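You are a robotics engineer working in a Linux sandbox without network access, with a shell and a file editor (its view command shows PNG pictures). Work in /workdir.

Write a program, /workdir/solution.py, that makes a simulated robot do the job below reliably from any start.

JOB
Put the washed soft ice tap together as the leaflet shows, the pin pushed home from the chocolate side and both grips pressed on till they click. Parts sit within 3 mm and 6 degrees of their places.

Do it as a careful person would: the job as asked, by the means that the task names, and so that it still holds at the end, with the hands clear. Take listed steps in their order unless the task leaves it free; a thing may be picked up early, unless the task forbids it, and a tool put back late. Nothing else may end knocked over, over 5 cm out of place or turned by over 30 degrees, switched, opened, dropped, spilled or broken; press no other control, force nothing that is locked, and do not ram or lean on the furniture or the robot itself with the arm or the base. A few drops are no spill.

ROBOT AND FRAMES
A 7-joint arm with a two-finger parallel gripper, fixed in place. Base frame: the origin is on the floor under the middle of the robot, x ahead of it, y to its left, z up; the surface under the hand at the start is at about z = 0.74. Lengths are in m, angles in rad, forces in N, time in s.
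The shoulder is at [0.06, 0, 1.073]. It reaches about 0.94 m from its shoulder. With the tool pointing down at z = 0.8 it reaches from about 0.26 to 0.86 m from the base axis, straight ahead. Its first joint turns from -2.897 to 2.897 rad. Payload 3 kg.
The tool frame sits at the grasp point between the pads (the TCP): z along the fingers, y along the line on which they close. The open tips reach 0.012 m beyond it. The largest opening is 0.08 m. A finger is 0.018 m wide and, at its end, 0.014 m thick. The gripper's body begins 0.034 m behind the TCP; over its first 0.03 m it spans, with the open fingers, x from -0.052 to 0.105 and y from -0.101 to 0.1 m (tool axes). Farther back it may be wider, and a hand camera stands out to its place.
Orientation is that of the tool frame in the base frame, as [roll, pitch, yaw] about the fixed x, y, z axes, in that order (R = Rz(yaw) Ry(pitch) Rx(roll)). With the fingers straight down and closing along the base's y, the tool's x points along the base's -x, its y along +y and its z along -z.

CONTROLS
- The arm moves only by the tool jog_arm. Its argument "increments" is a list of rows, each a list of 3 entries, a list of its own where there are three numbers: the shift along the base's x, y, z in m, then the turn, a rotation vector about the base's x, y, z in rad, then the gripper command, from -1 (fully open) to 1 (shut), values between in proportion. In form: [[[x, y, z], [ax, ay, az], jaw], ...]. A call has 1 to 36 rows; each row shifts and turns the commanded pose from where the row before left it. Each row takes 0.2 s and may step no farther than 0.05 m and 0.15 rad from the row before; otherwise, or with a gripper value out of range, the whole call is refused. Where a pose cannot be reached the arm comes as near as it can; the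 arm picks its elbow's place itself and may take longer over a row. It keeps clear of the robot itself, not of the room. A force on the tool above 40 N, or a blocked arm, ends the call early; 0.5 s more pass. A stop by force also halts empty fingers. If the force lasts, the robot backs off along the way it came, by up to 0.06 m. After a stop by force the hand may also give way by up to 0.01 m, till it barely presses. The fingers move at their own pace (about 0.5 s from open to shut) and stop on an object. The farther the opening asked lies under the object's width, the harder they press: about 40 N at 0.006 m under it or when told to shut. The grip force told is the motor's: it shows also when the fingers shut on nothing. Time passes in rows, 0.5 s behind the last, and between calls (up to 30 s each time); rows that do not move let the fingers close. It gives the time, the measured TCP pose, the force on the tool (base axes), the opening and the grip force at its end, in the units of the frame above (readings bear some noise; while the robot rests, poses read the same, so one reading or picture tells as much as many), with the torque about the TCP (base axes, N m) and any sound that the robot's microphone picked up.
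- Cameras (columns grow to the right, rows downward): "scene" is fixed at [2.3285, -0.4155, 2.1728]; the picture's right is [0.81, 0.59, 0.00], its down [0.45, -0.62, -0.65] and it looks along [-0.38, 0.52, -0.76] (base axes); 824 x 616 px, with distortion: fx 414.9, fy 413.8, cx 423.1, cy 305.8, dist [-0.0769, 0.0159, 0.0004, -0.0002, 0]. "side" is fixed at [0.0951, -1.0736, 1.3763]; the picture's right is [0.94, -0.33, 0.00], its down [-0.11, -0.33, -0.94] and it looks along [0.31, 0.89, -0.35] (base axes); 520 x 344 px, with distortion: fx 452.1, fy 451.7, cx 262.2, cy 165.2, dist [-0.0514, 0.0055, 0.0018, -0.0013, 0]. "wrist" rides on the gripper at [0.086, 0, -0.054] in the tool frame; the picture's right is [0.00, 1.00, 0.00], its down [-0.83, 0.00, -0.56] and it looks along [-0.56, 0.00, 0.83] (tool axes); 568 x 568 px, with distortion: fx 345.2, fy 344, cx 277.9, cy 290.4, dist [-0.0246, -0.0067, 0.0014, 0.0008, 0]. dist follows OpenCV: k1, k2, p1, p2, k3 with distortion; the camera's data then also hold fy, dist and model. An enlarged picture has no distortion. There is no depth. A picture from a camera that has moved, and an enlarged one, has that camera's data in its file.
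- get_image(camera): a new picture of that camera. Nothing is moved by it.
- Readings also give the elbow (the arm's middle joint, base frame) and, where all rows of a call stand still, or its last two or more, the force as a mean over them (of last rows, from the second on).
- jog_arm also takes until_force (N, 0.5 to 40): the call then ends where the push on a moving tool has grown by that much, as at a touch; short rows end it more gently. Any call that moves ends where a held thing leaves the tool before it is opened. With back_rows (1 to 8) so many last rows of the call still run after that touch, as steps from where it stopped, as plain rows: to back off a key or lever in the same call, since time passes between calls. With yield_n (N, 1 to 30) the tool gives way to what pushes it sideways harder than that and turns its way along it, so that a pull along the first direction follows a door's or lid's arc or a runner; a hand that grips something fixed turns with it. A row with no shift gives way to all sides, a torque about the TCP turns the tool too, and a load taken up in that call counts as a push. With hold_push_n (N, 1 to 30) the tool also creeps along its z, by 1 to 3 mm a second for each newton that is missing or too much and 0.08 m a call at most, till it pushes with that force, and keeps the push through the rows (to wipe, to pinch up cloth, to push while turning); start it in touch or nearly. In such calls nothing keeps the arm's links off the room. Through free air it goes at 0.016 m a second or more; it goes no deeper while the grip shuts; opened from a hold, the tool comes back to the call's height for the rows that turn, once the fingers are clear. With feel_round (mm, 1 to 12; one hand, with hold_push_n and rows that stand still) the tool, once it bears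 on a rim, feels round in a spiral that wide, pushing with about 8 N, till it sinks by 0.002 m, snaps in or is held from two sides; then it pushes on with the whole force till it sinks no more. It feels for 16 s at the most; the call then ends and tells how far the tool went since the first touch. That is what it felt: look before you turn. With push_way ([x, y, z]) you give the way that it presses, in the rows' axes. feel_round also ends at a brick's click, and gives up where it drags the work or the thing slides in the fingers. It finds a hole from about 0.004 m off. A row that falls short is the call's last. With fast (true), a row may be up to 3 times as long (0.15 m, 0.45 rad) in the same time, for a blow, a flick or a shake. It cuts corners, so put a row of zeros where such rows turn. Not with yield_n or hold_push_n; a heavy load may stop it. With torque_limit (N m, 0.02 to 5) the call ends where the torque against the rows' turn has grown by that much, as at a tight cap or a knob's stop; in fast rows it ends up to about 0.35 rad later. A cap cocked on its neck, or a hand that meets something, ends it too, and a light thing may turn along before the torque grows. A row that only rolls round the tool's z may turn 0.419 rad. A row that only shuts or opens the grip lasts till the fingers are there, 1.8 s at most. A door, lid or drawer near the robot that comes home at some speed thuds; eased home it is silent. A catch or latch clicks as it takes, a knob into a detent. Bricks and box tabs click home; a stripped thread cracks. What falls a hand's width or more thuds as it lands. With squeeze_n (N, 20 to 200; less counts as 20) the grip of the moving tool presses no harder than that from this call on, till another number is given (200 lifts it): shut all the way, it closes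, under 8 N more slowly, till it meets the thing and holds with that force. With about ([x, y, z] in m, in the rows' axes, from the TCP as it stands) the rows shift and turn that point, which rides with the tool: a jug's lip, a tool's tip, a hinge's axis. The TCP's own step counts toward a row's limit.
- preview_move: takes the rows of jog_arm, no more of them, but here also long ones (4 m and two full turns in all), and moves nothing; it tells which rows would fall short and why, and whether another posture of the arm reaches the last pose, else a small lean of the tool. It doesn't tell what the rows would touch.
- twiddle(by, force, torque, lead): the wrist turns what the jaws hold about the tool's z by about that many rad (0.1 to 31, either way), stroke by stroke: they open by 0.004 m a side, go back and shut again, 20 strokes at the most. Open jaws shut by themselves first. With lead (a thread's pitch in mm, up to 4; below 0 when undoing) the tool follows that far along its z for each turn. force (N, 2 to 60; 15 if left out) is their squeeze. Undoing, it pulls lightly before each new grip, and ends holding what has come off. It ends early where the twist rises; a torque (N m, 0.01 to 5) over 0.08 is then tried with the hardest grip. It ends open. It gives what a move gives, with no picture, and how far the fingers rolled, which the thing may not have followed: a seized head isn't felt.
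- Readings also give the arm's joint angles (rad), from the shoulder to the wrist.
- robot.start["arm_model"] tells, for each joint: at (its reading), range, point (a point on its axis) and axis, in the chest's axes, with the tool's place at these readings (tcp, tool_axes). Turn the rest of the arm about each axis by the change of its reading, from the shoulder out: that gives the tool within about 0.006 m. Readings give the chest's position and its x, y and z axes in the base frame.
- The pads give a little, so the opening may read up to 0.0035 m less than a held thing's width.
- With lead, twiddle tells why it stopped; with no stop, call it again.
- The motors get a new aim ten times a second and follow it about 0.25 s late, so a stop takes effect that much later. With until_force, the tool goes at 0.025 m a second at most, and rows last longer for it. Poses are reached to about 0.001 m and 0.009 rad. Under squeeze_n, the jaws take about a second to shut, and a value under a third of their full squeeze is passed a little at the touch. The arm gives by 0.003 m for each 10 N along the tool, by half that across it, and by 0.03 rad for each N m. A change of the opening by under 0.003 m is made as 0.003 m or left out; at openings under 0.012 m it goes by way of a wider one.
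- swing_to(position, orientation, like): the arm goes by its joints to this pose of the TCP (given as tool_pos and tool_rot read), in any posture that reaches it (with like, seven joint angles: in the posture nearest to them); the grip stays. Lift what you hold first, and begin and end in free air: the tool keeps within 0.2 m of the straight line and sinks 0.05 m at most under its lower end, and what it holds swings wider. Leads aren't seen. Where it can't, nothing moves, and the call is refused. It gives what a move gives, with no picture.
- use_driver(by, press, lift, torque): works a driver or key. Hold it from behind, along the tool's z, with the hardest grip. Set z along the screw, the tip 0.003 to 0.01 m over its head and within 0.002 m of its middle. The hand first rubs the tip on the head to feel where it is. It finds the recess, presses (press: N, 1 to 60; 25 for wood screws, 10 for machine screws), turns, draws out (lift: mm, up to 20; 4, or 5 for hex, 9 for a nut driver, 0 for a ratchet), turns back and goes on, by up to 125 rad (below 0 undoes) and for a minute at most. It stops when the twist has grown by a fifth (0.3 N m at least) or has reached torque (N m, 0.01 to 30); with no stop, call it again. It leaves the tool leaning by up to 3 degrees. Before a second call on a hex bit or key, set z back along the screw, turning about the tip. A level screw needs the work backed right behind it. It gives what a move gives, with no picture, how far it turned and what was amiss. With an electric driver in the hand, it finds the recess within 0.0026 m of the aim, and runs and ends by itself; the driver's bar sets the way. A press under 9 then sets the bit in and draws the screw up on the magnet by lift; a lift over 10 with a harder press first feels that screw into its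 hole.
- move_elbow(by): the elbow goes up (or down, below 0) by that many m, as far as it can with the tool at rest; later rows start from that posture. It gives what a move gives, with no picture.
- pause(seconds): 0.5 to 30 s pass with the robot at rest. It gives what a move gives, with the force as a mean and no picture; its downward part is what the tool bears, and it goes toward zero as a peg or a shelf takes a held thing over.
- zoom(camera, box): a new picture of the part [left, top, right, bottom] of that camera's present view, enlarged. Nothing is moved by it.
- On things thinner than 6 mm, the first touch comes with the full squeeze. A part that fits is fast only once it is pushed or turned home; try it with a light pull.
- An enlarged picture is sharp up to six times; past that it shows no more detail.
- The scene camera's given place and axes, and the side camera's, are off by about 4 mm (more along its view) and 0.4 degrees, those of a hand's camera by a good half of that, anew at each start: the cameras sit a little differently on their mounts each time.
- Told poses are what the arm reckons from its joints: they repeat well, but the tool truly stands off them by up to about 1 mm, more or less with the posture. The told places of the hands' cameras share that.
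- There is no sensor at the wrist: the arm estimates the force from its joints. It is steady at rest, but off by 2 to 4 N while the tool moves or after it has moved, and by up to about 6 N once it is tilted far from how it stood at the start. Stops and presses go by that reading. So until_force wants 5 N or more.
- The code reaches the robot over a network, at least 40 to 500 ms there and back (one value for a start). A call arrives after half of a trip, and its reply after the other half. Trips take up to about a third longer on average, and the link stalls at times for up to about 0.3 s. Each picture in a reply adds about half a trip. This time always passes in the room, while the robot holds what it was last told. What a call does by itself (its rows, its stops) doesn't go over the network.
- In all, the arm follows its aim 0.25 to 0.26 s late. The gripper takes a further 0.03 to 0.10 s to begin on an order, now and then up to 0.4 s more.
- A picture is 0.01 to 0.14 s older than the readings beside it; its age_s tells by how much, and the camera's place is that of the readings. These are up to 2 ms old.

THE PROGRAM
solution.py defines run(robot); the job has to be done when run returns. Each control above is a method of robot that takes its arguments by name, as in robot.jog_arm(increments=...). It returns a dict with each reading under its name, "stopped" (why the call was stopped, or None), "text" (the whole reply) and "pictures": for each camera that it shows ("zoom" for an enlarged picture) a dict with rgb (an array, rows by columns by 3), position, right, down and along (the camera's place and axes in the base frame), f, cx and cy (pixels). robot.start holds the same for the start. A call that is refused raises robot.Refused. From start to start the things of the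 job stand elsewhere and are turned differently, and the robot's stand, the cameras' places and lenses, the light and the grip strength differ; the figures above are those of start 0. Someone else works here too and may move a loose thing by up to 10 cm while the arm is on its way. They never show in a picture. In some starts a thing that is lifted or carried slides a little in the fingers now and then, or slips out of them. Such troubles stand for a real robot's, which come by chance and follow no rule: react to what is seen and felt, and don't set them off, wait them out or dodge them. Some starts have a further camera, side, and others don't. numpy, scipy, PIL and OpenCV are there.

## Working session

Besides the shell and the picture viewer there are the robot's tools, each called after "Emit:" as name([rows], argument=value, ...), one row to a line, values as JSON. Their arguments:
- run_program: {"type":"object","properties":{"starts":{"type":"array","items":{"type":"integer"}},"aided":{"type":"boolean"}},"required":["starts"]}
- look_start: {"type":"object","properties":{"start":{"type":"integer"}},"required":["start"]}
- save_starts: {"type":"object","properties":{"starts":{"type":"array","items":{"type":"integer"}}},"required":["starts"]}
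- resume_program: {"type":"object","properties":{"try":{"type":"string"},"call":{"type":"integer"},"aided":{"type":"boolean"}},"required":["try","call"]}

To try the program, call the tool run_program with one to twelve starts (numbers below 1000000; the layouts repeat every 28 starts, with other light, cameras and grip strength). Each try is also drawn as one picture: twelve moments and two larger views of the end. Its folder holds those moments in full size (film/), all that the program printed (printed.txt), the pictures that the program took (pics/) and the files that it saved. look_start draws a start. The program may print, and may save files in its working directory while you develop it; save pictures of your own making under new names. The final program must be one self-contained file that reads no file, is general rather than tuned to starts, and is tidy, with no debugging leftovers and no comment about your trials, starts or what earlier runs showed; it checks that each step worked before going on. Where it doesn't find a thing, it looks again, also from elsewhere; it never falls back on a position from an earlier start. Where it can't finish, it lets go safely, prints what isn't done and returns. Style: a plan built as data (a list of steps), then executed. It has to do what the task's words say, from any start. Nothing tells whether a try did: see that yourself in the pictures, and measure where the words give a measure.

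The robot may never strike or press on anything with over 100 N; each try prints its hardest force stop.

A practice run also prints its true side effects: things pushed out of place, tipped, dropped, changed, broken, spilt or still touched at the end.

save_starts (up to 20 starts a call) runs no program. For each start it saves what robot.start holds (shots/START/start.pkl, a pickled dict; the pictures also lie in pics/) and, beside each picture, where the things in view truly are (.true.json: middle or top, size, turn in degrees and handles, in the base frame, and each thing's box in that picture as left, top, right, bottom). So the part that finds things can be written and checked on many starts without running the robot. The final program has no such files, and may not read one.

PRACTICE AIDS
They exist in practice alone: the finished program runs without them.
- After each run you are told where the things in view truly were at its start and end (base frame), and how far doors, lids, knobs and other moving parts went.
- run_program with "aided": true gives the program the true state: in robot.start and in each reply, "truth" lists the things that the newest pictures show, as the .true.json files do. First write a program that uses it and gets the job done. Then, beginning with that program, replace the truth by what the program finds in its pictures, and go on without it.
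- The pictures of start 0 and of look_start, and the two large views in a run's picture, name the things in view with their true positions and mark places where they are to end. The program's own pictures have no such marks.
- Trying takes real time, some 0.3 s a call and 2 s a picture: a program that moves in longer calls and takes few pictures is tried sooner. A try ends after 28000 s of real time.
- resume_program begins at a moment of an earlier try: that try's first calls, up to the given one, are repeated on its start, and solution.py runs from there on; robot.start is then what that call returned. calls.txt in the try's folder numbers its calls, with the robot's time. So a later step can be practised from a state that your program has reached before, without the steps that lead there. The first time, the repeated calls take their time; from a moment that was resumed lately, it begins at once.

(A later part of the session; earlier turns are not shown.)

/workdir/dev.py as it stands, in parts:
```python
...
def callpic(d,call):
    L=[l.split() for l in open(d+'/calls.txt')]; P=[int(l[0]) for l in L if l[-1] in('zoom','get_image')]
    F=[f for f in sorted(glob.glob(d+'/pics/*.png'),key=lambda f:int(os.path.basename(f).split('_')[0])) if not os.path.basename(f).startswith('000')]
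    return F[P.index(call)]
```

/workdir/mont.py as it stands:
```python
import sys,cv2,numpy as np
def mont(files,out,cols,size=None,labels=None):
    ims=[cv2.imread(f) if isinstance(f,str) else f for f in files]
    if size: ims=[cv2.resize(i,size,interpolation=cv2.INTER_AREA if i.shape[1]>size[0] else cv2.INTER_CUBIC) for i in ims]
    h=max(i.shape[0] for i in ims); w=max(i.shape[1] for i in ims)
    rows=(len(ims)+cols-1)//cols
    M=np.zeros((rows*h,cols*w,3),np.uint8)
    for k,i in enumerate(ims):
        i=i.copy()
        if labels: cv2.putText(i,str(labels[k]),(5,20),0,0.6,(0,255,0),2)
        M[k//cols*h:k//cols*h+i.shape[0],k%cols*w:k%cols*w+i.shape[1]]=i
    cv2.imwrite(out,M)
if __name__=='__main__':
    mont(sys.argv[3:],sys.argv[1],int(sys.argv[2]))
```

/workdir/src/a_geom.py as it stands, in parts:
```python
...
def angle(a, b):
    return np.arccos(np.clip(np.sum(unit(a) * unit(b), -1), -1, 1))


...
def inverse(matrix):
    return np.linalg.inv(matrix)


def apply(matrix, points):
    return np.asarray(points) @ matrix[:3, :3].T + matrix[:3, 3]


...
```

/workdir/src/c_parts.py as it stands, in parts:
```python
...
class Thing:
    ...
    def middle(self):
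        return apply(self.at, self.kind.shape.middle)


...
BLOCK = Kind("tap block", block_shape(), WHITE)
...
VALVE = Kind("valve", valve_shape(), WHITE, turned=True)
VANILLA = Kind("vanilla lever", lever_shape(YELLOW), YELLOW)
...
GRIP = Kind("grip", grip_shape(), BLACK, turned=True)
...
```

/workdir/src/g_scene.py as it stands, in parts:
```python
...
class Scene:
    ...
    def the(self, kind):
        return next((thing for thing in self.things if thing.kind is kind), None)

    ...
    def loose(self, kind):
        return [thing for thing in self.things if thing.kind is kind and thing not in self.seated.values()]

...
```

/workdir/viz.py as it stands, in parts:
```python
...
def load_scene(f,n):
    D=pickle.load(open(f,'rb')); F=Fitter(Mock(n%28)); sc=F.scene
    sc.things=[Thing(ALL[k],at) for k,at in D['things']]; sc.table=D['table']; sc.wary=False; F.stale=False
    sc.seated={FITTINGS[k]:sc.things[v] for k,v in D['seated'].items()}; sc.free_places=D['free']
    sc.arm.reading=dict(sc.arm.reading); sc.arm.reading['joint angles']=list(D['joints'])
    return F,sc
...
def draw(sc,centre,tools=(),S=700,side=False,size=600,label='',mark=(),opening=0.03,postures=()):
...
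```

Emit:
run_program(starts=[1,4,5,7,10,11,12,14,15,18,19,20], aided=true)

```text
start 1: the program ran to its end; ended at 1440 s after 644 calls; force stops 1, the hardest at 40 N; side effects: none; picture: runs/028_start1/film.png
truly, at the start (base frame, m): soft ice tap block middle [0.365, 0.644, 0.8], turned 54.0 degrees; draw valve middle [0.071, 0.759, 0.752], turned -136.0 degrees; vanilla lever middle [0.505, 0.454, 0.789], turned -55.0 degrees; draw valve middle [0.309, 0.764, 0.752], turned -45.0 degrees; chocolate lever middle [0.574, 0.434, 0.789], turned -139.0 degrees; pivot pin middle [0.473, 0.377, 0.762], turned -55.0 degrees; lever grip middle [0.145, 0.694, 0.764], turned -110.0 degrees; lever grip middle [0.197, 0.643, 0.764], turned -98.0 degrees; valve board middle [0.198, 0.714, 0.751], turned -45.0 degrees
truly, at the end (base frame, m): soft ice tap block middle [0.288, 0.576, 0.8], turned 32.0 degrees; draw valve middle [0.258, 0.572, 0.827], turned 133.0 degrees; vanilla lever middle [0.267, 0.557, 0.877], turned 32.0 degrees; draw valve middle [0.305, 0.602, 0.827], turned -15.0 degrees; chocolate lever middle [0.315, 0.586, 0.877], turned 32.0 degrees; pivot pin middle [0.306, 0.562, 0.848], turned 32.0 degrees; lever grip middle [0.276, 0.543, 0.92], turned -29.0 degrees; lever grip middle [0.323, 0.572, 0.92], turned 157.0 degrees; valve board middle [0.198, 0.714, 0.751], turned -45.0 degrees; lever board middle [0.507, 0.407, 0.752], turned -55.0 degrees; soft ice tap leaflet middle [0.582, 0.778, 0.873], turned -40.0 degrees
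drop a valve into the vanilla bore: injected drop
drop a valve into the vanilla bore: a move ended early: the force on the tool passed its limit at 40 N (the readings are from after the stop); the commanded pose is now the measured one
drop a valve into the chocolate bore: the valve isn't in its seat
push the pin home from the chocolate side: injected drop
press a grip onto the vanilla lever: injected drop
calls 642 cpu 357 real 2069

start 4: the program ran to its end; ended at 798 s after 374 calls; force stops 0; side effects: none; picture: runs/028_start4/film.png
truly, at the start (base frame, m): soft ice tap block middle [0.64, 0.169, 0.8], turned -76.0 degrees; draw valve middle [0.65, 0.445, 0.789], turned -144.0 degrees; vanilla lever middle [0.657, 0.058, 0.748], turned -130.0 degrees; draw valve middle [0.548, 0.389, 0.789], turned 36.0 degrees; chocolate lever middle [0.608, -0.093, 0.789], turned 172.0 degrees; pivot pin middle [0.535, -0.082, 0.762], turned -94.0 degrees; lever grip middle [0.57, 0.332, 0.764], turned 156.0 degrees; lever grip middle [0.746, 0.319, 0.752], turned -107.0 degrees; lever board middle [0.579, -0.08, 0.752], turned -94.0 degrees
truly, at the end (base frame, m): soft ice tap block middle [0.64, 0.169, 0.8], turned -76.0 degrees; draw valve middle [0.659, 0.144, 0.827], turned -162.0 degrees; vanilla lever middle [0.627, 0.195, 0.877], turned -76.0 degrees; draw valve middle [0.646, 0.199, 0.827], turned 12.0 degrees; chocolate lever middle [0.642, 0.141, 0.877], turned -77.0 degrees; pivot pin middle [0.621, 0.156, 0.849], turned -76.0 degrees; lever grip middle [0.612, 0.191, 0.92], turned 7.0 degrees; lever grip middle [0.626, 0.137, 0.92], turned 156.0 degrees; soft ice tap leaflet middle [0.901, 0.202, 0.873], turned -100.0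 degrees; valve board middle [0.591, 0.389, 0.751], turned -86.0 degrees; lever board middle [0.58, -0.08, 0.752], turned -94.0 degrees
slide the vanilla lever onto its valve: injected drop
slide the chocolate lever onto its valve: injected drop
push the pin home from the chocolate side: injected drop
calls 374 cpu 143 real 1011

start 5: the program ran to its end; ended at 860 s after 391 calls; force stops 0; side effects: none; picture: runs/028_start5/film.png
truly, at the start (base frame, m): soft ice tap block middle [0.438, 0.616, 0.8], turned -151.0 degrees; draw valve middle [0.295, 0.561, 0.752], turned 45.0 degrees; vanilla lever middle [0.57, 0.43, 0.789], turned -3.0 degrees; draw valve middle [0.173, 0.722, 0.789], turned 27.0 degrees; chocolate lever middle [0.515, 0.397, 0.789], turned -172.0 degrees; pivot pin middle [0.51, 0.329, 0.762], turned -49.0 degrees; lever grip middle [0.178, 0.656, 0.764], turned -157.0 degrees; lever grip middle [0.235, 0.677, 0.764], turned -116.0 degrees; valve board middle [0.233, 0.679, 0.751], turned -45.0 degrees
truly, at the end (base frame, m): soft ice tap block middle [0.438, 0.616, 0.8], turned -151.0 degrees; draw valve middle [0.419, 0.592, 0.827], turned 161.0 degrees; vanilla lever middle [0.56, 0.657, 0.765], turned 46.0 degrees; draw valve middle [0.468, 0.618, 0.827], turned 116.0 degrees; chocolate lever middle [0.515, 0.397, 0.789], turned -172.0 degrees; pivot pin middle [0.51, 0.329, 0.762], turned -49.0 degrees; lever grip middle [0.178, 0.656, 0.764], turned -157.0 degrees; lever grip middle [0.235, 0.677, 0.764], turned -116.0 degrees; valve board middle [0.233, 0.679, 0.751], turned -45.0 degrees
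drop a valve into the chocolate bore: injected drop
slide the vanilla lever onto its valve: injected drop
slide the vanilla lever onto its valve: the vanilla lever can't be taken where it lies
slide the vanilla lever onto its valve: the vanilla lever can't be taken where it lies
slide the vanilla lever onto its valve: the vanilla lever can't be taken where it lies
slide the vanilla lever onto its valve: the vanilla lever can't be taken where it lies
slide the vanilla lever onto its valve: the vanilla lever can't be taken where it lies
slide the vanilla lever onto its valve: the vanilla lever can't be taken where it lies
Not done: slide the vanilla lever onto its valve; slide the chocolate lever onto its valve; push the pin home from the chocolate side; press a grip onto the vanilla lever; press a grip onto the chocolate lever
calls 391 cpu 245 real 1335

start 7: the program ran to its end; ended at 1327 s after 545 calls; force stops 0; side effects: none; picture: runs/028_start7/film.png
truly, at the start (base frame, m): soft ice tap block middle [0.452, 0.639, 0.8], turned -149.0 degrees; draw valve middle [0.233, 0.57, 0.752], turned 128.0 degrees; vanilla lever middle [0.62, 0.423, 0.789], turned 114.0 degrees; draw valve middle [0.352, 0.72, 0.789], turned 11.0 degrees; chocolate lever middle [0.505, 0.477, 0.779], turned -54.0 degrees; pivot pin middle [0.552, 0.368, 0.762], turned -45.0 degrees; lever grip middle [0.278, 0.836, 0.752], turned 169.0 degrees; lever grip middle [0.222, 0.749, 0.764], turned -16.0 degrees; valve board middle [0.274, 0.714, 0.751], turned -47.0 degrees
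truly, at the end (base frame, m): soft ice tap block middle [0.426, 0.572, 0.8], turned -148.0 degrees; draw valve middle [0.457, 0.577, 0.827], turned -33.0 degrees; vanilla lever middle [0.515, 0.704, 0.748], turned -103.0 degrees; draw valve middle [0.409, 0.547, 0.827], turned 113.0 degrees; chocolate lever middle [0.505, 0.477, 0.779], turned -54.0 degrees; pivot pin middle [0.552, 0.368, 0.762], turned -45.0 degrees; lever grip middle [0.278, 0.836, 0.752], turned 169.0 degrees; lever grip middle [0.222, 0.749, 0.764], turned -16.0 degrees; valve board middle [0.274, 0.714, 0.751], turned -47.0 degrees
drop a valve into the vanilla bore: injected drop
drop a valve into the chocolate bore: the valve can't be taken where it lies
drop a valve into the chocolate bore: the valve can't be taken where it lies
drop a valve into the chocolate bore: the valve can't be taken where it lies
slide the vanilla lever onto its valve: injected drop
slide the vanilla lever onto its valve: the vanilla lever can't be taken where it lies
slide the vanilla lever onto its valve: the vanilla lever can't be taken where it lies
slide the vanilla lever onto its valve: the vanilla lever can't be taken where it lies
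slide the vanilla lever onto its valve: the vanilla lever can't be taken where it lies
slide the vanilla lever onto its valve: the vanilla lever can't be taken where it lies
slide the vanilla lever onto its valve: the vanilla lever can't be taken where it lies
Not done: slide the vanilla lever onto its valve; slide the chocolate lever onto its valve; push the pin home from the chocolate side; press a grip onto the vanilla lever; press a grip onto the chocolate lever
calls 545 cpu 315 real 1823

start 10: the program ran to its end; ended at 2081 s after 934 calls; force stops 1, the hardest at 47 N; side effects: none; picture: runs/028_start10/film.png
truly, at the start (base frame, m): soft ice tap block middle [0.697, 0.093, 0.8], turned 116.0 degrees; draw valve middle [0.591, 0.329, 0.789], turned 18.0 degrees; vanilla lever middle [0.636, -0.069, 0.789], turned 68.0 degrees; draw valve middle [0.628, 0.257, 0.789], turned -103.0 degrees; chocolate lever middle [0.608, -0.125, 0.789], turned -116.0 degrees; pivot pin middle [0.536, -0.122, 0.762], turned -95.0 degrees; lever grip middle [0.658, 0.307, 0.764], turned -146.0 degrees; lever grip middle [0.514, 0.284, 0.764], turned 56.0 degrees; valve board middle [0.583, 0.321, 0.751], turned -82.0 degrees; lever board middle [0.581, -0.121, 0.752], turned -95.0 degrees
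truly, at the end (base frame, m): soft ice tap block middle [0.713, 0.088, 0.8], turned 111.0 degrees; draw valve middle [0.692, 0.109, 0.827], turned 108.0 degrees; vanilla lever middle [0.728, 0.064, 0.877], turned 111.0 degrees; draw valve middle [0.712, 0.058, 0.827], turned 52.0 degrees; chocolate lever middle [0.708, 0.116, 0.877], turned 111.0 degrees; pivot pin middle [0.731, 0.103, 0.848], turned 111.0 degrees; lever grip middle [0.743, 0.07, 0.92], turned -174.0 degrees; lever grip middle [0.71, 0.086, 0.852], turned -91.0 degrees; soft ice tap leaflet middle [0.938, 0.086, 0.873], turned -89.0 degrees; valve board middle [0.583, 0.321, 0.751], turned -82.0 degrees; lever board middle [0.581, -0.121, 0.752], turned -95.0 degrees
drop a valve into the vanilla bore: injected drop
drop a valve into the vanilla bore: the valve won't go in as it is held
drop a valve into the vanilla bore: the valve won't go in as it is held
drop a valve into the vanilla bore: the valve won't go in as it is held
drop a valve into the vanilla bore: the tap block is no longer where it was
drop a valve into the vanilla bore: the valve isn't in its seat
press a grip onto the vanilla lever: injected drop
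press a grip onto the chocolate lever: the grip can't be taken where it lies
press a grip onto the chocolate lever: the grip can't be taken where it lies
press a grip onto the chocolate lever: the grip can't be taken where it lies
press a grip onto the chocolate lever: the grip can't be taken where it lies
press a grip onto the chocolate lever: the grip can't be taken where it lies
press a grip onto the chocolate lever: the grip can't be taken where it lies
press a grip onto the chocolate lever: the grip can't be taken where it lies
Not done: press a grip onto the chocolate lever
calls 933 cpu 755 real 2846

start 11: the program ran to its end; ended at 946 s after 444 calls; force stops 0; side effects: none; picture: runs/028_start11/film.png
truly, at the start (base frame, m): soft ice tap block middle [0.387, 0.611, 0.8], turned 127.0 degrees; draw valve middle [0.217, 0.744, 0.789], turned -145.0 degrees; vanilla lever middle [0.498, 0.442, 0.789], turned -135.0 degrees; draw valve middle [0.039, 0.682, 0.752], turned 137.0 degrees; chocolate lever middle [0.507, 0.485, 0.789], turned 40.0 degrees; pivot pin middle [0.462, 0.37, 0.762], turned -45.0 degrees; lever grip middle [0.122, 0.742, 0.764], turned -94.0 degrees; lever grip middle [0.308, 0.732, 0.752], turned 149.0 degrees; valve board middle [0.198, 0.714, 0.751], turned -45.0 degrees; lever board middle [0.49, 0.406, 0.752], turned -45.0 degrees
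truly, at the end (base frame, m): soft ice tap block middle [0.387, 0.611, 0.8], turned 127.0 degrees; draw valve middle [0.393, 0.582, 0.827], turned -158.0 degrees; vanilla lever middle [0.498, 0.7, 0.748], turned -157.0 degrees; draw valve middle [0.36, 0.626, 0.827], turned -112.0 degrees; chocolate lever middle [0.507, 0.485, 0.789], turned 40.0 degrees; pivot pin middle [0.462, 0.37, 0.762], turned -45.0 degrees; lever grip middle [0.122, 0.742, 0.764], turned -94.0 degrees; lever grip middle [0.308, 0.732, 0.752], turned 149.0 degrees; valve board middle [0.198, 0.714, 0.751], turned -45.0 degrees
drop a valve into the chocolate bore: a move ended early: the held thing left the tool; the commanded pose is now the measured one
drop a valve into the chocolate bore: injected drop
slide the vanilla lever onto its valve: injected drop
slide the vanilla lever onto its valve: the vanilla lever can't be taken where it lies
slide the vanilla lever onto its valve: the vanilla lever can't be taken where it lies
slide the vanilla lever onto its valve: the vanilla lever can't be taken where it lies
slide the vanilla lever onto its valve: the vanilla lever can't be taken where it lies
slide the vanilla lever onto its valve: the vanilla lever can't be taken where it lies
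slide the vanilla lever onto its valve: the vanilla lever can't be taken where it lies
Not done: slide the vanilla lever onto its valve; slide the chocolate lever onto its valve; push the pin home from the chocolate side; press a grip onto the vanilla lever; press a grip onto the chocolate lever
calls 444 cpu 249 real 1377

start 12: the program ran to its end; ended at 1058 s after 443 calls; force stops 0; side effects: none; picture: runs/028_start12/film.png
truly, at the start (base frame, m): soft ice tap block middle [0.464, 0.672, 0.8], turned -175.0 degrees; draw valve middle [0.183, 0.822, 0.779], turned -147.0 degrees; vanilla lever middle [0.522, 0.51, 0.789], turned -31.0 degrees; draw valve middle [0.273, 0.626, 0.752], turned -138.0 degrees; chocolate lever middle [0.587, 0.443, 0.789], turned 138.0 degrees; pivot pin middle [0.517, 0.403, 0.762], turned -45.0 degrees; lever grip middle [0.218, 0.756, 0.764], turned 117.0 degrees; lever grip middle [0.178, 0.712, 0.764], turned -107.0 degrees
truly, at the end (base frame, m): soft ice tap block middle [0.464, 0.672, 0.8], turned -175.0 degrees; draw valve middle [0.493, 0.662, 0.827], turned -133.0 degrees; vanilla lever middle [0.491, 0.68, 0.877], turned -175.0 degrees; draw valve middle [0.437, 0.658, 0.827], turned -64.0 degrees; chocolate lever middle [0.435, 0.676, 0.877], turned -175.0 degrees; pivot pin middle [0.454, 0.693, 0.848], turned -175.0 degrees; lever grip middle [0.49, 0.696, 0.92], turned 151.0 degrees; lever grip middle [0.434, 0.691, 0.92], turned -72.0 degrees; soft ice tap leaflet middle [0.628, 0.833, 0.873], turned -48.0 degrees; lever board middle [0.544, 0.439, 0.752], turned -45.0 degrees; valve board middle [0.234, 0.749, 0.751], turned -47.0 degrees
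drop a valve into the vanilla bore: injected drop
slide the vanilla lever onto its valve: injected drop
slide the vanilla lever onto its valve: a move ended early: stopped in row 23: the held thing left the tool; the commanded pose is now the measured one
press a grip onto the vanilla lever: injected drop
calls 441 cpu 161 real 1224

start 14: the program ran to its end; ended at 1311 s after 517 calls; force stops 0; side effects: none; picture: runs/028_start14/film.png
truly, at the start (base frame, m): soft ice tap block middle [0.699, 0.303, 0.8], turned -50.0 degrees; draw valve middle [0.603, 0.562, 0.789], turned -173.0 degrees; vanilla lever middle [0.655, 0.126, 0.789], turned -31.0 degrees; draw valve middle [0.654, 0.505, 0.789], turned -160.0 degrees; chocolate lever middle [0.641, 0.021, 0.789], turned 115.0 degrees; pivot pin middle [0.55, 0.06, 0.762], turned -94.0 degrees; lever grip middle [0.52, 0.414, 0.752], turned -80.0 degrees; lever grip middle [0.553, 0.535, 0.764], turned -111.0 degrees; valve board middle [0.601, 0.515, 0.751], turned -87.0 degrees
truly, at the end (base frame, m): soft ice tap block middle [0.699, 0.303, 0.8], turned -50.0 degrees; draw valve middle [0.726, 0.29, 0.827], turned 175.0 degrees; vanilla lever middle [0.677, 0.321, 0.877], turned -51.0 degrees; draw valve middle [0.69, 0.333, 0.827], turned -159.0 degrees; chocolate lever middle [0.711, 0.279, 0.877], turned -50.0 degrees; pivot pin middle [0.687, 0.284, 0.848], turned -50.0 degrees; lever grip middle [0.664, 0.311, 0.92], turned 105.0 degrees; lever grip middle [0.495, 0.796, 0.752], turned -166.0 degrees
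drop a valve into the vanilla bore: lifting the valve was stopped in row 8: the held thing left the tool; the commanded pose is now the measured one
drop a valve into the chocolate bore: lifting the valve was stopped in row 11: the held thing left the tool; the commanded pose is now the measured one
push the pin home from the chocolate side: injected drop
press a grip onto the vanilla lever: injected drop
press a grip onto the chocolate lever: the grip can't be taken where it lies
press a grip onto the chocolate lever: the grip can't be taken where it lies
press a grip onto the chocolate lever: the grip can't be taken where it lies
press a grip onto the chocolate lever: the grip can't be taken where it lies
press a grip onto the chocolate lever: the grip can't be taken where it lies
press a grip onto the chocolate lever: the grip can't be taken where it lies
press a grip onto the chocolate lever: the grip can't be taken where it lies
Not done: press a grip onto the chocolate lever
calls 517 cpu 531 real 1998

start 15: the program ran to its end; ended at 960 s after 448 calls; force stops 0; side effects: none; picture: runs/028_start15/film.png
truly, at the start (base frame, m): soft ice tap block middle [0.526, 0.644, 0.8], turned 119.0 degrees; draw valve middle [0.308, 0.839, 0.789], turned -81.0 degrees; vanilla lever middle [0.57, 0.457, 0.789], turned -93.0 degrees; draw valve middle [0.327, 0.716, 0.789], turned -53.0 degrees; chocolate lever middle [0.642, 0.436, 0.789], turned 97.0 degrees; pivot pin middle [0.592, 0.379, 0.762], turned -37.0 degrees; lever grip middle [0.389, 0.685, 0.752], turned -133.0 degrees; lever grip middle [0.13, 0.777, 0.752], turned 66.0 degrees
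truly, at the end (base frame, m): soft ice tap block middle [0.52, 0.612, 0.8], turned 128.0 degrees; draw valve middle [0.528, 0.584, 0.827], turned -114.0 degrees; vanilla lever middle [0.62, 0.696, 0.765], turned -179.0 degrees; draw valve middle [0.493, 0.627, 0.827], turned 103.0 degrees; chocolate lever middle [0.642, 0.436, 0.789], turned 97.0 degrees; pivot pin middle [0.592, 0.379, 0.762], turned -37.0 degrees; lever grip middle [0.251, 0.599, 0.752], turned -170.0 degrees; lever grip middle [0.13, 0.777, 0.752], turned 66.0 degrees; valve board middle [0.304, 0.75, 0.751], turned -45.0 degrees
drop a valve into the vanilla bore: injected drop
slide the vanilla lever onto its valve: injected drop
slide the vanilla lever onto its valve: the vanilla lever can't be taken where it lies
slide the vanilla lever onto its valve: the vanilla lever can't be taken where it lies
slide the vanilla lever onto its valve: the vanilla lever can't be taken where it lies
slide the vanilla lever onto its valve: the vanilla lever can't be taken where it lies
slide the vanilla lever onto its valve: the vanilla lever can't be taken where it lies
slide the vanilla lever onto its valve: the vanilla lever can't be taken where it lies
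Not done: slide the vanilla lever onto its valve; slide the chocolate lever onto its valve; push the pin home from the chocolate side; press a grip onto the vanilla lever; press a grip onto the chocolate lever
calls 448 cpu 260 real 1428

start 18: the program ran to its end; ended at 1343 s after 534 calls; force stops 0; side effects: none; picture: runs/028_start18/film.png
truly, at the start (base frame, m): soft ice tap block middle [0.409, 0.722, 0.8], turned 116.0 degrees; draw valve middle [0.097, 0.847, 0.752], turned -135.0 degrees; vanilla lever middle [0.509, 0.546, 0.789], turned 84.0 degrees; draw valve middle [0.082, 0.728, 0.752], turned -45.0 degrees; chocolate lever middle [0.412, 0.545, 0.779], turned 49.0 degrees; pivot pin middle [0.479, 0.436, 0.762], turned -52.0 degrees; lever grip middle [0.183, 0.719, 0.764], turned -70.0 degrees; lever grip middle [0.201, 0.772, 0.764], turned 94.0 degrees; lever board middle [0.511, 0.468, 0.752], turned -52.0 degrees
truly, at the end (base frame, m): soft ice tap block middle [0.408, 0.687, 0.8], turned 137.0 degrees; draw valve middle [0.379, 0.698, 0.827], turned 51.0 degrees; vanilla lever middle [0.433, 0.672, 0.877], turned 136.0 degrees; draw valve middle [0.42, 0.66, 0.827], turned -143.0 degrees; chocolate lever middle [0.392, 0.71, 0.877], turned 137.0 degrees; pivot pin middle [0.417, 0.708, 0.848], turned 137.0 degrees; lever grip middle [0.444, 0.684, 0.92], turned -80.0 degrees; lever grip middle [0.395, 0.681, 0.85], turned 148.0 degrees; soft ice tap leaflet middle [0.55, 0.887, 0.873], turned -49.0 degrees; lever board middle [0.511, 0.468, 0.752], turned -52.0 degrees; valve board middle [0.198, 0.785, 0.751], turned -45.0 degrees
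drop a valve into the chocolate bore: injected drop
slide the chocolate lever onto its valve: injected drop
press a grip onto the vanilla lever: injected drop
press a grip onto the chocolate lever: the grip can't be taken where it lies
press a grip onto the chocolate lever: the grip can't be taken where it lies
press a grip onto the chocolate lever: the grip can't be taken where it lies
press a grip onto the chocolate lever: the grip can't be taken where it lies
press a grip onto the chocolate lever: the grip can't be taken where it lies
press a grip onto the chocolate lever: the grip can't be taken where it lies
press a grip onto the chocolate lever: the grip can't be taken where it lies
Not done: press a grip onto the chocolate lever
calls 532 cpu 856 real 2318

start 19: the program ran to its end; ended at 1124 s after 482 calls; force stops 0; side effects: none; picture: runs/028_start19/film.png
truly, at the start (base frame, m): soft ice tap block middle [0.65, 0.214, 0.8], turned -166.0 degrees; draw valve middle [0.593, 0.411, 0.789], turned 25.0 degrees; vanilla lever middle [0.607, -0.088, 0.789], turned -111.0 degrees; draw valve middle [0.663, 0.407, 0.789], turned -62.0 degrees; chocolate lever middle [0.582, 0.11, 0.756], turned 85.0 degrees; pivot pin middle [0.551, -0.031, 0.762], turned -90.0 degrees; lever grip middle [0.588, 0.572, 0.752], turned 177.0 degrees; lever grip middle [0.526, 0.439, 0.764], turned 160.0 degrees; lever board middle [0.595, -0.025, 0.752], turned -90.0 degrees
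truly, at the end (base frame, m): soft ice tap block middle [0.65, 0.214, 0.8], turned -166.0 degrees; draw valve middle [0.681, 0.209, 0.827], turned 91.0 degrees; vanilla lever middle [0.676, 0.226, 0.877], turned -166.0 degrees; draw valve middle [0.627, 0.195, 0.827], turned 146.0 degrees; chocolate lever middle [0.622, 0.213, 0.877], turned -166.0 degrees; pivot pin middle [0.638, 0.233, 0.848], turned -166.0 degrees; lever grip middle [0.618, 0.228, 0.92], turned -77.0 degrees; lever grip middle [0.672, 0.241, 0.92], turned -127.0 degrees; soft ice tap leaflet middle [0.912, 0.223, 0.873], turned -84.0 degrees; valve board middle [0.595, 0.415, 0.751], turned -90.0 degrees; lever board middle [0.595, -0.025, 0.752], turned -90.0 degrees
drop a valve into the vanilla bore: injected drop
drop a valve into the chocolate bore: a move ended early: the held thing left the tool; the commanded pose is now the measured one
slide the chocolate lever onto its valve: the chocolate lever is no longer where it was
slide the chocolate lever onto its valve: injected drop
press a grip onto the vanilla lever: injected drop
calls 481 cpu 187 real 1367

start 20: the program ran to its end; ended at 840 s after 336 calls; force stops 0; side effects: none; picture: runs/028_start20/film.png
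truly, at the start (base frame, m): soft ice tap block middle [0.394, 0.542, 0.8], turned -120.0 degrees; draw valve middle [0.246, 0.573, 0.752], turned 141.0 degrees; vanilla lever middle [0.594, 0.471, 0.789], turned -49.0 degrees; draw valve middle [0.329, 0.671, 0.789], turned 145.0 degrees; chocolate lever middle [0.637, 0.413, 0.789], turned -56.0 degrees; pivot pin middle [0.557, 0.362, 0.762], turned -50.0 degrees; lever grip middle [0.365, 0.723, 0.764], turned -43.0 degrees; lever grip middle [0.222, 0.689, 0.764], turned -158.0 degrees
truly, at the end (base frame, m): soft ice tap block middle [0.394, 0.542, 0.8], turned -120.0 degrees; draw valve middle [0.391, 0.512, 0.827], turned 48.0 degrees; vanilla lever middle [0.403, 0.569, 0.877], turned -120.0 degrees; draw valve middle [0.419, 0.56, 0.827], turned -116.0 degrees; chocolate lever middle [0.375, 0.521, 0.877], turned -121.0 degrees; pivot pin middle [0.371, 0.546, 0.848], turned -120.0 degrees; lever grip middle [0.389, 0.577, 0.92], turned -12.0 degrees; lever grip middle [0.361, 0.529, 0.92], turned -64.0 degrees; valve board middle [0.269, 0.714, 0.751], turned -45.0 degrees; lever board middle [0.587, 0.395, 0.752], turned -50.0 degrees; soft ice tap leaflet middle [0.61, 0.815, 0.873], turned -49.0 degrees
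push the pin home from the chocolate side: injected drop
press a grip onto the vanilla lever: injected drop
calls 336 cpu 172 real 1135
```

```bash
cd /workdir; cat > t59.py <<'EOF'
from viz import *
CASES=[(5,VANILLA),(7,VANILLA),(11,VANILLA),(15,VANILLA),(10,GRIP),(18,GRIP),(14,GRIP),(7,VALVE)]
def case(s,k,run='028'):
    fs=sorted(glob.glob(f'runs/{run}_start{s}/scene*.pkl'),key=lambda f:int(f.split('scene')[1][:-4]))
    F,sc=load_scene(fs[0 if k is VALVE else -1],s); return F,sc,sc.loose(k)[0]
if __name__=='__main__':
    ims=[]
    for s,k in CASES:
        F,sc,p=case(s,k); r=np.linalg.norm(p.middle[:2]-(0.06,0))
        ims.append(draw(sc,p.middle,S=1100,size=450,mark=[p],label=f"{s} r{r:.2f} t{np.degrees(angle(p.at[:3,2],Z)):.0f} z{(p.middle[2]-sc.table)*1000:.0f}"))
        print(s,apply(inverse(sc.the(BLOCK).at),p.middle)*1000)
    cv2.imwrite('v/a.png',np.vstack([np.hstack(ims[:4]),np.hstack(ims[4:])]))
EOF
python3 t59.py; grep INJECT runs/028_start{1,5,7,10,11,14,15,18}/log.txt | cut -c10-
```

```text
5 [-126.88   24.52   24.97]
7 [-144.77  -64.19    8.66]
11 [   4.85 -141.3     8.62]
15 [   5.01 -129.44   24.33]
10 [  0.09   3.75 112.35]
18 [  4.82  13.9  110.63]
14 [-508.42  160.61   12.57]
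7 [-132.79  -30.43   12.5 ]
start1/log.txt:INJECT valve [-235.  -58.   42.]
start1/log.txt:INJECT pin [  17. -288.  170.]
start1/log.txt:INJECT grip [-44.  25. 220.]
start5/log.txt:INJECT valve [160. -13.  75.]
start5/log.txt:INJECT vanilla lever [-52.  -7. 200.]
start7/log.txt:INJECT valve [-28.  12. 192.]
start7/log.txt:INJECT vanilla lever [-60.   9. 191.]
start10/log.txt:INJECT valve [ 40.  15. 170.]
start10/log.txt:INJECT grip [  0.   4. 230.]
start11/log.txt:INJECT valve [-19. 223.  42.]
start11/log.txt:INJECT vanilla lever [-28. -74. 138.]
start14/log.txt:INJECT pin [ 113. -164.   93.]
start14/log.txt:INJECT grip [-36. -20. 212.]
start15/log.txt:INJECT valve [125.  53. 134.]
start15/log.txt:INJECT vanilla lever [-28. -74. 139.]
start18/log.txt:INJECT valve [160. 128. 135.]
start18/log.txt:INJECT chocolate lever [ 12. 261.  69.]
start18/log.txt:INJECT grip [ 14.  -4. 217.]
```

View /workdir/v/a.png

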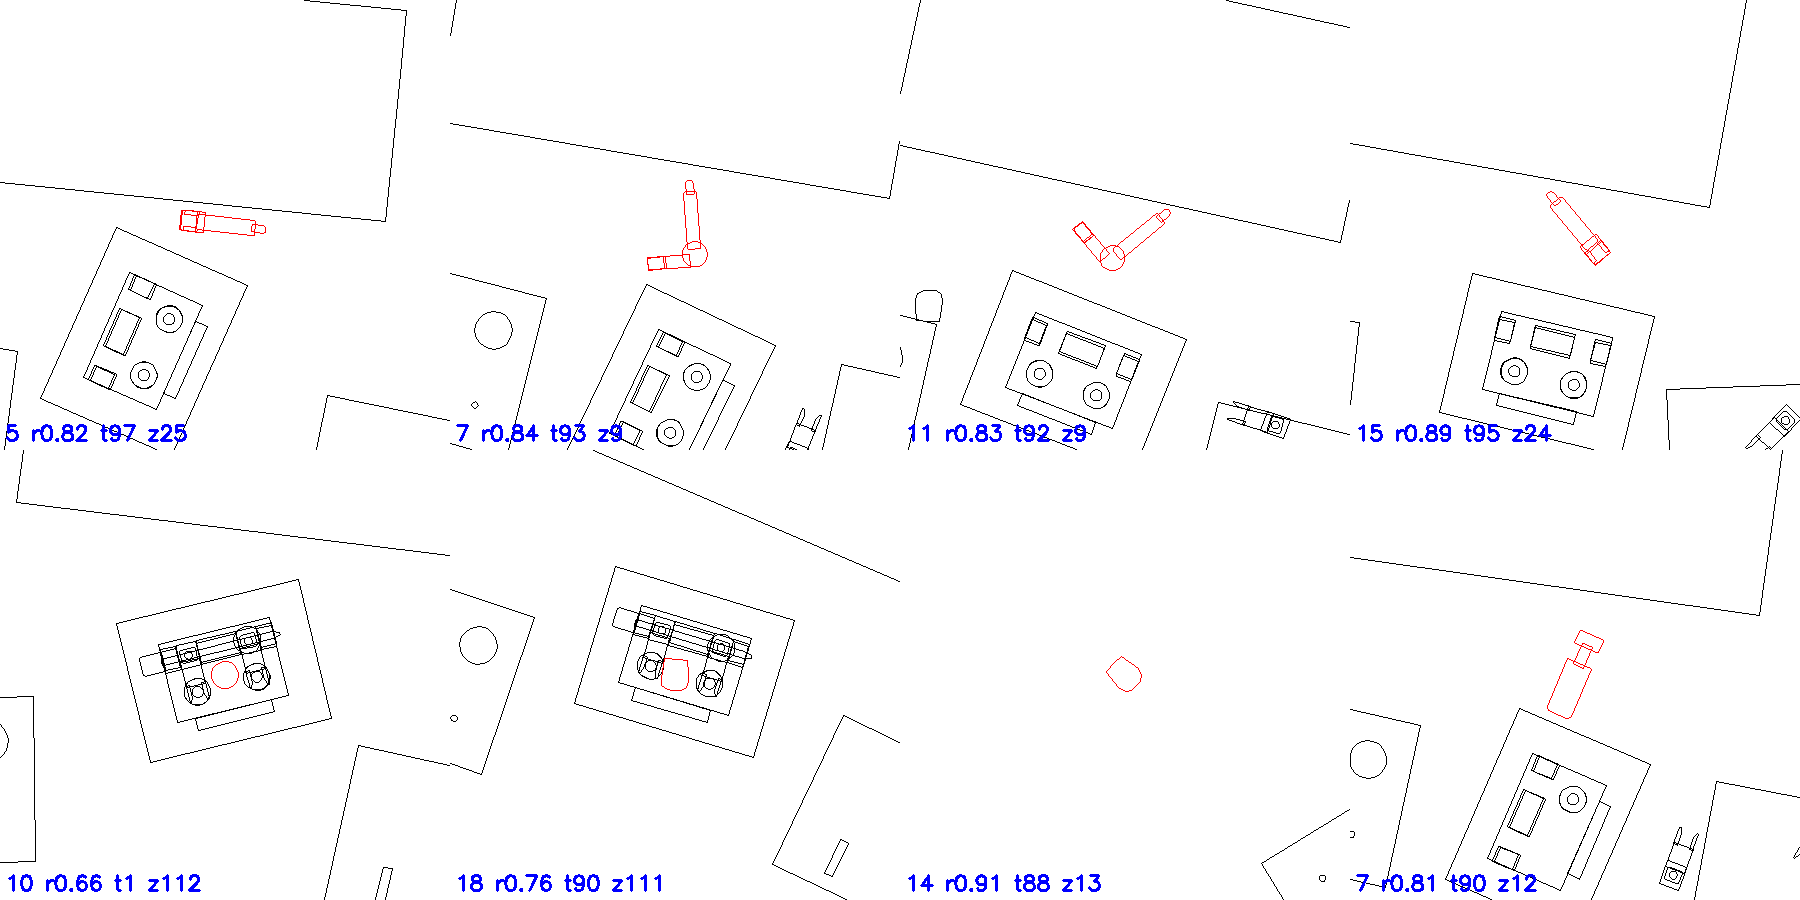

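```bash
cd /workdir && grep -v "^   [0-9]" runs/028_start1/log.txt | sed -n '/INJECT valve/,/INJECT pin/p' | grep -v "fit check_b\|FIND_P\|MEASURE\|SEARCH" | cut -c1-140 | grep -v "fit recognise q0.[789]" | sed -n '1,60p'; grep -B6 "passed its limit" runs/028_start1/log.txt | head -8 | cut -c1-200
```

```text
INJECT valve [-235.  -58.   42.]
TROUBLE in put: injected drop
RECOVER cpu58
SURVEY cpu59
EXAMINE valve [309. 764. 751.] cpu69
  examine -> valve
EXAMINE vanilla lever [505. 455. 788.] cpu69
  examine -> vanilla lever
EXAMINE chocolate lever [574. 434. 789.] cpu70
  examine -> chocolate lever
EXAMINE pin [473. 377. 761.] cpu72
  examine -> pin
EXAMINE grip [145. 694. 763.] cpu74
  examine -> grip
EXAMINE grip [197. 643. 763.] cpu75
  examine -> grip
EXAMINE valve [185. 432. 752.] cpu78
  examine -> valve
PICK drop a valve into the vanilla bore cpu80
GRASP grasp z[ 0.71  0.   -0.71] p[-5.  0. 77.] c0.3 reach z[ 0.68 -0.19 -0.71] c0.8 o40 cpu81
  fit grasp q0.96 at[186.  431.3 751.9] tilt90 d[0.3 0.1 0.3][-0.1  0.1 -0. ] true[ 0.  -0.3  0.1]
  fit check_hold q0.86 at[186.4 431.1 796.5] tilt90 d[-0.1 -0.  -0.5][ 0.1  0.2 -0.3] true[-0.4 -0.1 -0.5]
  fit check_hold q0.86 at[186.4 431.1 796.4] tilt90 d[-0.1 -0.  -0.6][ 0.  -0.1 -0.3] true[-0.4 -0.1 -0.4]
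PUT drop a valve into the vanilla bore cpu81
  fit check_hold q0.24 at[322.6 603.7 907.3] tilt0 d[-0.1 -0.   0.1][0.1 0.1 0. ] true[-14.6   5.3   0.7]
  fit check_hold q0.41 at[327.6 594.2 909.8] tilt35 d[ 5.  -9.5  2.6][-28.3 -19.9  -1.1] true[-19.6  14.8  -1.8]
PUT drop a valve into the vanilla bore cpu84
TROUBLE in put: a move ended early: the force on the tool passed its limit at 40 N (the readings are from after the stop); the commanded pos
RECOVER cpu84
SURVEY cpu84
EXAMINE valve [309. 764. 752.] cpu96
  fit recognise q0.68 at[309.  764.2 752.1] tilt90 d[ 2.8 -3.  -6.1][-7.5  6.6 -7.3] true[-0.  -0.2 -0.1]
  fit recognise q0.68 at[309.  764.2 752.1] tilt90 d[-0.2  0.1  0.6][-0.7 -0.5 -0. ] true[-0.  -0.2 -0.1]
  fit recognise q0.68 at[309.  764.2 752.1] tilt90 d[-0.  0.  0.][0. 0. 0.] true[-0.  -0.2 -0.1]
  fit recognise q0.58 at[309.  764.2 752.2] tilt90 d[-0.2  0.1  0.1][ 0.1 -0.1  0.2] true[-0.  -0.2 -0.2]
  fit recognise q0.58 at[309.  764.2 752.1] tilt90 d[0. 0. 0.][-0.1 -0.4  0.1] true[-0.  -0.2 -0.1]
  fit recognise q0.58 at[309.  764.2 752.2] tilt90 d[-0.   0.   0.1][-0.1  0.1 -0. ] true[-0.  -0.2 -0.2]
  examine -> None
EXAMINE vanilla lever [505. 454. 789.] cpu99
  fit recognise q0.63 at[492.5 465.9 748.9] tilt121 d[ -0.7  -3.3 -10. ][-0.1 -0.4 -3.3] true[ 12.5 -11.9  40.1]
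  examine -> vanilla lever
EXAMINE chocolate lever [574. 434. 789.] cpu103
  fit recognise q0.47 at[577.2 417.7 778.8] tilt2 d[-12.  -16.7 -10.4][-0.7 -1.6  9. ] true[-72.2  36.3  10.2]
  examine -> None
EXAMINE pin [473. 377. 762.] cpu107
  fit recognise q0.60 at[472.8 376.9 762.3] tilt90 d[-0.3  0.2  0.2][ 0.1  0.  -0.3] true[ 0.2  0.1 -0.3]
  fit recognise q0.59 at[472.8 376.9 762.3] tilt90 d[-0.2 -0.1  1.1][-0.1 -0.5 -0. ] true[ 0.2  0.1 -0.3]
  fit recognise q0.60 at[472.8 376.9 762.3] tilt90 d[-0. -0. -0.][ 0.6 -0.8  0. ] true[ 0.2  0.1 -0.3]
  examine -> pin
EXAMINE grip [145. 694. 764.] cpu111
  fit recognise q0.65 at[166.6 689.6 753. ] tilt100 d[ 0.1  1.3 -0.1][ 0.2  0.3 -3.4] true[-21.6   4.4  11. ]
  fit recognise q0.66 at[166.5 689.7 753.1] tilt100 d[ 21.   -4.6 -11.2][ 75.5 -79.7 -66.5] true[-21.5   4.3  10.9]
  fit recognise q0.66 at[166.7 690.8 752.8] tilt100 d[ 0.2  1.2 -0.3][ 0.1  0.5 -0.1] true[-21.7   3.2  11.2]
  examine -> None
EXAMINE grip [197. 643. 764.] cpu112
  fit recognise q0.65 at[219.2 645.2 753.1] tilt100 d[1.2 8.4 0.1][ 0.2  0.2 -3.5] true[-22.2  -2.2  10.9]
  fit recognise q0.59 at[214.8 629.4 756.5] tilt60 d[ 17.7 -13.4  -7.7][  32.1  -68.3 -120.3] true[-17.8  13.6   7.5]
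  fit recognise q0.63 at[214.7 629.1 756.6] tilt59 d[-0.1 -0.3  0.1][ 1.1 -0.   1. ] true[-17.7  13.9   7.4]
  examine -> None
EXAMINE grip [200. 644. 754.] cpu124
   133 296s swing 0  p[326.4 599.1 985.6] F[-0.5 -0.3  0.6] w23.7 g44  
   134 297s swing 0  p[326.3 599.3 945.8] F[-1.5 -0.7  2. ] w23.7 g44  
  fit check_hold q0.24 at[322.6 603.7 907.3] tilt0 d[-0.1 -0.   0.1][0.1 0.1 0. ] true[-14.6   5.3   0.7]
  fit check_hold q0.41 at[327.6 594.2 909.8] tilt35 d[ 5.  -9.5  2.6][-28.3 -19.9  -1.1] true[-19.6  14.8  -1.8]
PUT drop a valve into the vanilla bore cpu84
   136 301s swing 0  p[ 302.7  544.5 1026.1] F[-1.2  0.3  0.5] w23.7 g44  
   137 306s swing 0  p[248.3 458.3 836.1] F[0.1 0.1 1.6] w23.7 g44 the force on the tool passed its limit at 40 N (the readings are from after the stop); the commanded pose is now the measured one {'s
TROUBLE in put: a move ended early: the force on the tool passed its limit at 40 N (the readings are from after the stop); the commanded pose is now the measured one
```

```bash
cd /workdir && grep -v "^   [0-9]" runs/028_start10/log.txt | sed -n '/INJECT valve/,/valve isn/p' | grep -v "FIND_P\|MEASURE\|SEARCH\|miss ->\|fit check_h\|examine -> [a-z]" | cut -c1-140 | grep -v "fit recognise q0.[789]\|^EXAMINE [^v]\|EXAMINE van" | sed -n '1,75p'
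```

```text
INJECT valve [ 40.  15. 170.]
TROUBLE in put: injected drop
RECOVER cpu45
SURVEY cpu45
EXAMINE valve [592. 329. 789.] cpu55
EXAMINE valve [666. 125. 757.] cpu67
  fit recognise q0.27 at[676.6 117.5 760.8] tilt90 d[ 1.7 -1.1 -0.2][-0.2  0.4 -2.2] true[  9.4 -27.5  89.2]
  examine -> None
EXAMINE valve [850. 117. 788.] cpu68
  fit recognise q0.24 at[844.1 108.  787.5] tilt179 d[ 0.2  0.4 -0.5][-0.2 -0.7 -0. ] true[-158.1  -18.    62.5]
  examine -> None
EXAMINE valve [842. 229. 788.] cpu68
  fit recognise q0.34 at[841.3 244.7 788.4] tilt2 d[-0.5  1.1  0.4][ 1.6  1.8 -0. ] true[-155.3 -154.7   61.6]
  examine -> None
IS_HOME drop a valve into the vanilla bore cpu69
  fit check_block q0.74 at[697.6  92.6 799.1] tilt0 d[-0.2 -0.   0. ][-0.   0.  -0.1] true[-0.6  0.4  0.9]
  fit is_home q0.28 at[698.7  61.9 824. ] tilt0 d[-0.2 -0.1 -2. ][ 0.1 -0.3  0. ] true[-12.7  28.1  26. ]
  fit check_block q0.73 at[698.1  92.6 799. ] tilt0 d[ 0.5 -0.  -0.1][-0.   0.   0.1] true[-1.1  0.4  1. ]
  fit is_home q0.29 at[699.7  61.8 848.1] tilt1 d[ 0.3 -0.1 22.2][-1.  -0.2  0. ] true[-13.7  28.2   1.9]
  fit check_block q0.80 at[697.6  92.8 799.2] tilt0 d[-0.5  0.3  0.2][ 0.   0.  -0.1] true[-0.6  0.2  0.8]
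  fit is_home q0.26 at[699.1  62.3 825.5] tilt0 d[ 0.1  0.1 -0.6][ 0.2 -0.1 -0. ] true[-13.1  27.7  24.5]
TROUBLE in is_home: the valve isn't in its seat
```

```bash
cd /workdir && grep "^   13[0-9] \|^   14[0-3] " runs/028_start1/log.txt | cut -c1-420; python3 - <<'EOF'
from dev import *
d='runs/028_start1'
L=[l.split() for l in open(d+'/calls.txt')]; P=[int(l[0]) for l in L if l[-1] in('zoom','get_image') and 128<int(l[0])<165]
print(P)
ims=[cv2.resize(cv2.imread(callpic(d,p)),(400,400)) for p in P[:4]]
cv2.imwrite('v/a.png',np.hstack(ims))
EOF
ls runs/028_start1/film
```

```text
   130 288s jog_a 1  p[148.8 441.9 757.3] F[ 1.1 -1.1 -1.4] w22.6 g44  
   131 291s jog_a 12 {'until_force': 15} p[149.3 441.7 802.4] F[ 0.6 -1.7 -2. ] w22.6 g44  
   133 296s swing 0  p[326.4 599.1 985.6] F[-0.5 -0.3  0.6] w23.7 g44  
   134 297s swing 0  p[326.3 599.3 945.8] F[-1.5 -0.7  2. ] w23.7 g44  
   136 301s swing 0  p[ 302.7  544.5 1026.1] F[-1.2  0.3  0.5] w23.7 g44  
   137 306s swing 0  p[248.3 458.3 836.1] F[0.1 0.1 1.6] w23.7 g44 the force on the tool passed its limit at 40 N (the readings are from after the stop); the commanded pose is now the measured one {'stops so far': '1, the hardest at 40 N'}
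   138 307s swing 0  p[ 278.4  532.2 1121.3] F[1.2 0.8 0.1] w23.7 g44  {'stops so far': '1, the hardest at 40 N'}
   140 309s swing 0  p[ 256.6  540.6 1120.7] F[-0.1  0.5 -0.3] w23.7 g44  {'stops so far': '1, the hardest at 40 N'}
   142 312s swing 0  p[  39.9  574.5 1121.2] F[-0.5 -0.2  0.9] w23.7 g44  {'stops so far': '1, the hardest at 40 N'}
[132, 135, 139, 141, 143, 145, 147, 149, 151, 153, 155, 157, 159, 161, 163]
00_0s.png
01_65s.png
02_108s.png
03_165s.png
04_242s.png
05_346s.png
06_433s.png
07_603s.png
08_842s.png
09_1040s.png
10_1228s.png
11_1440s.png
```

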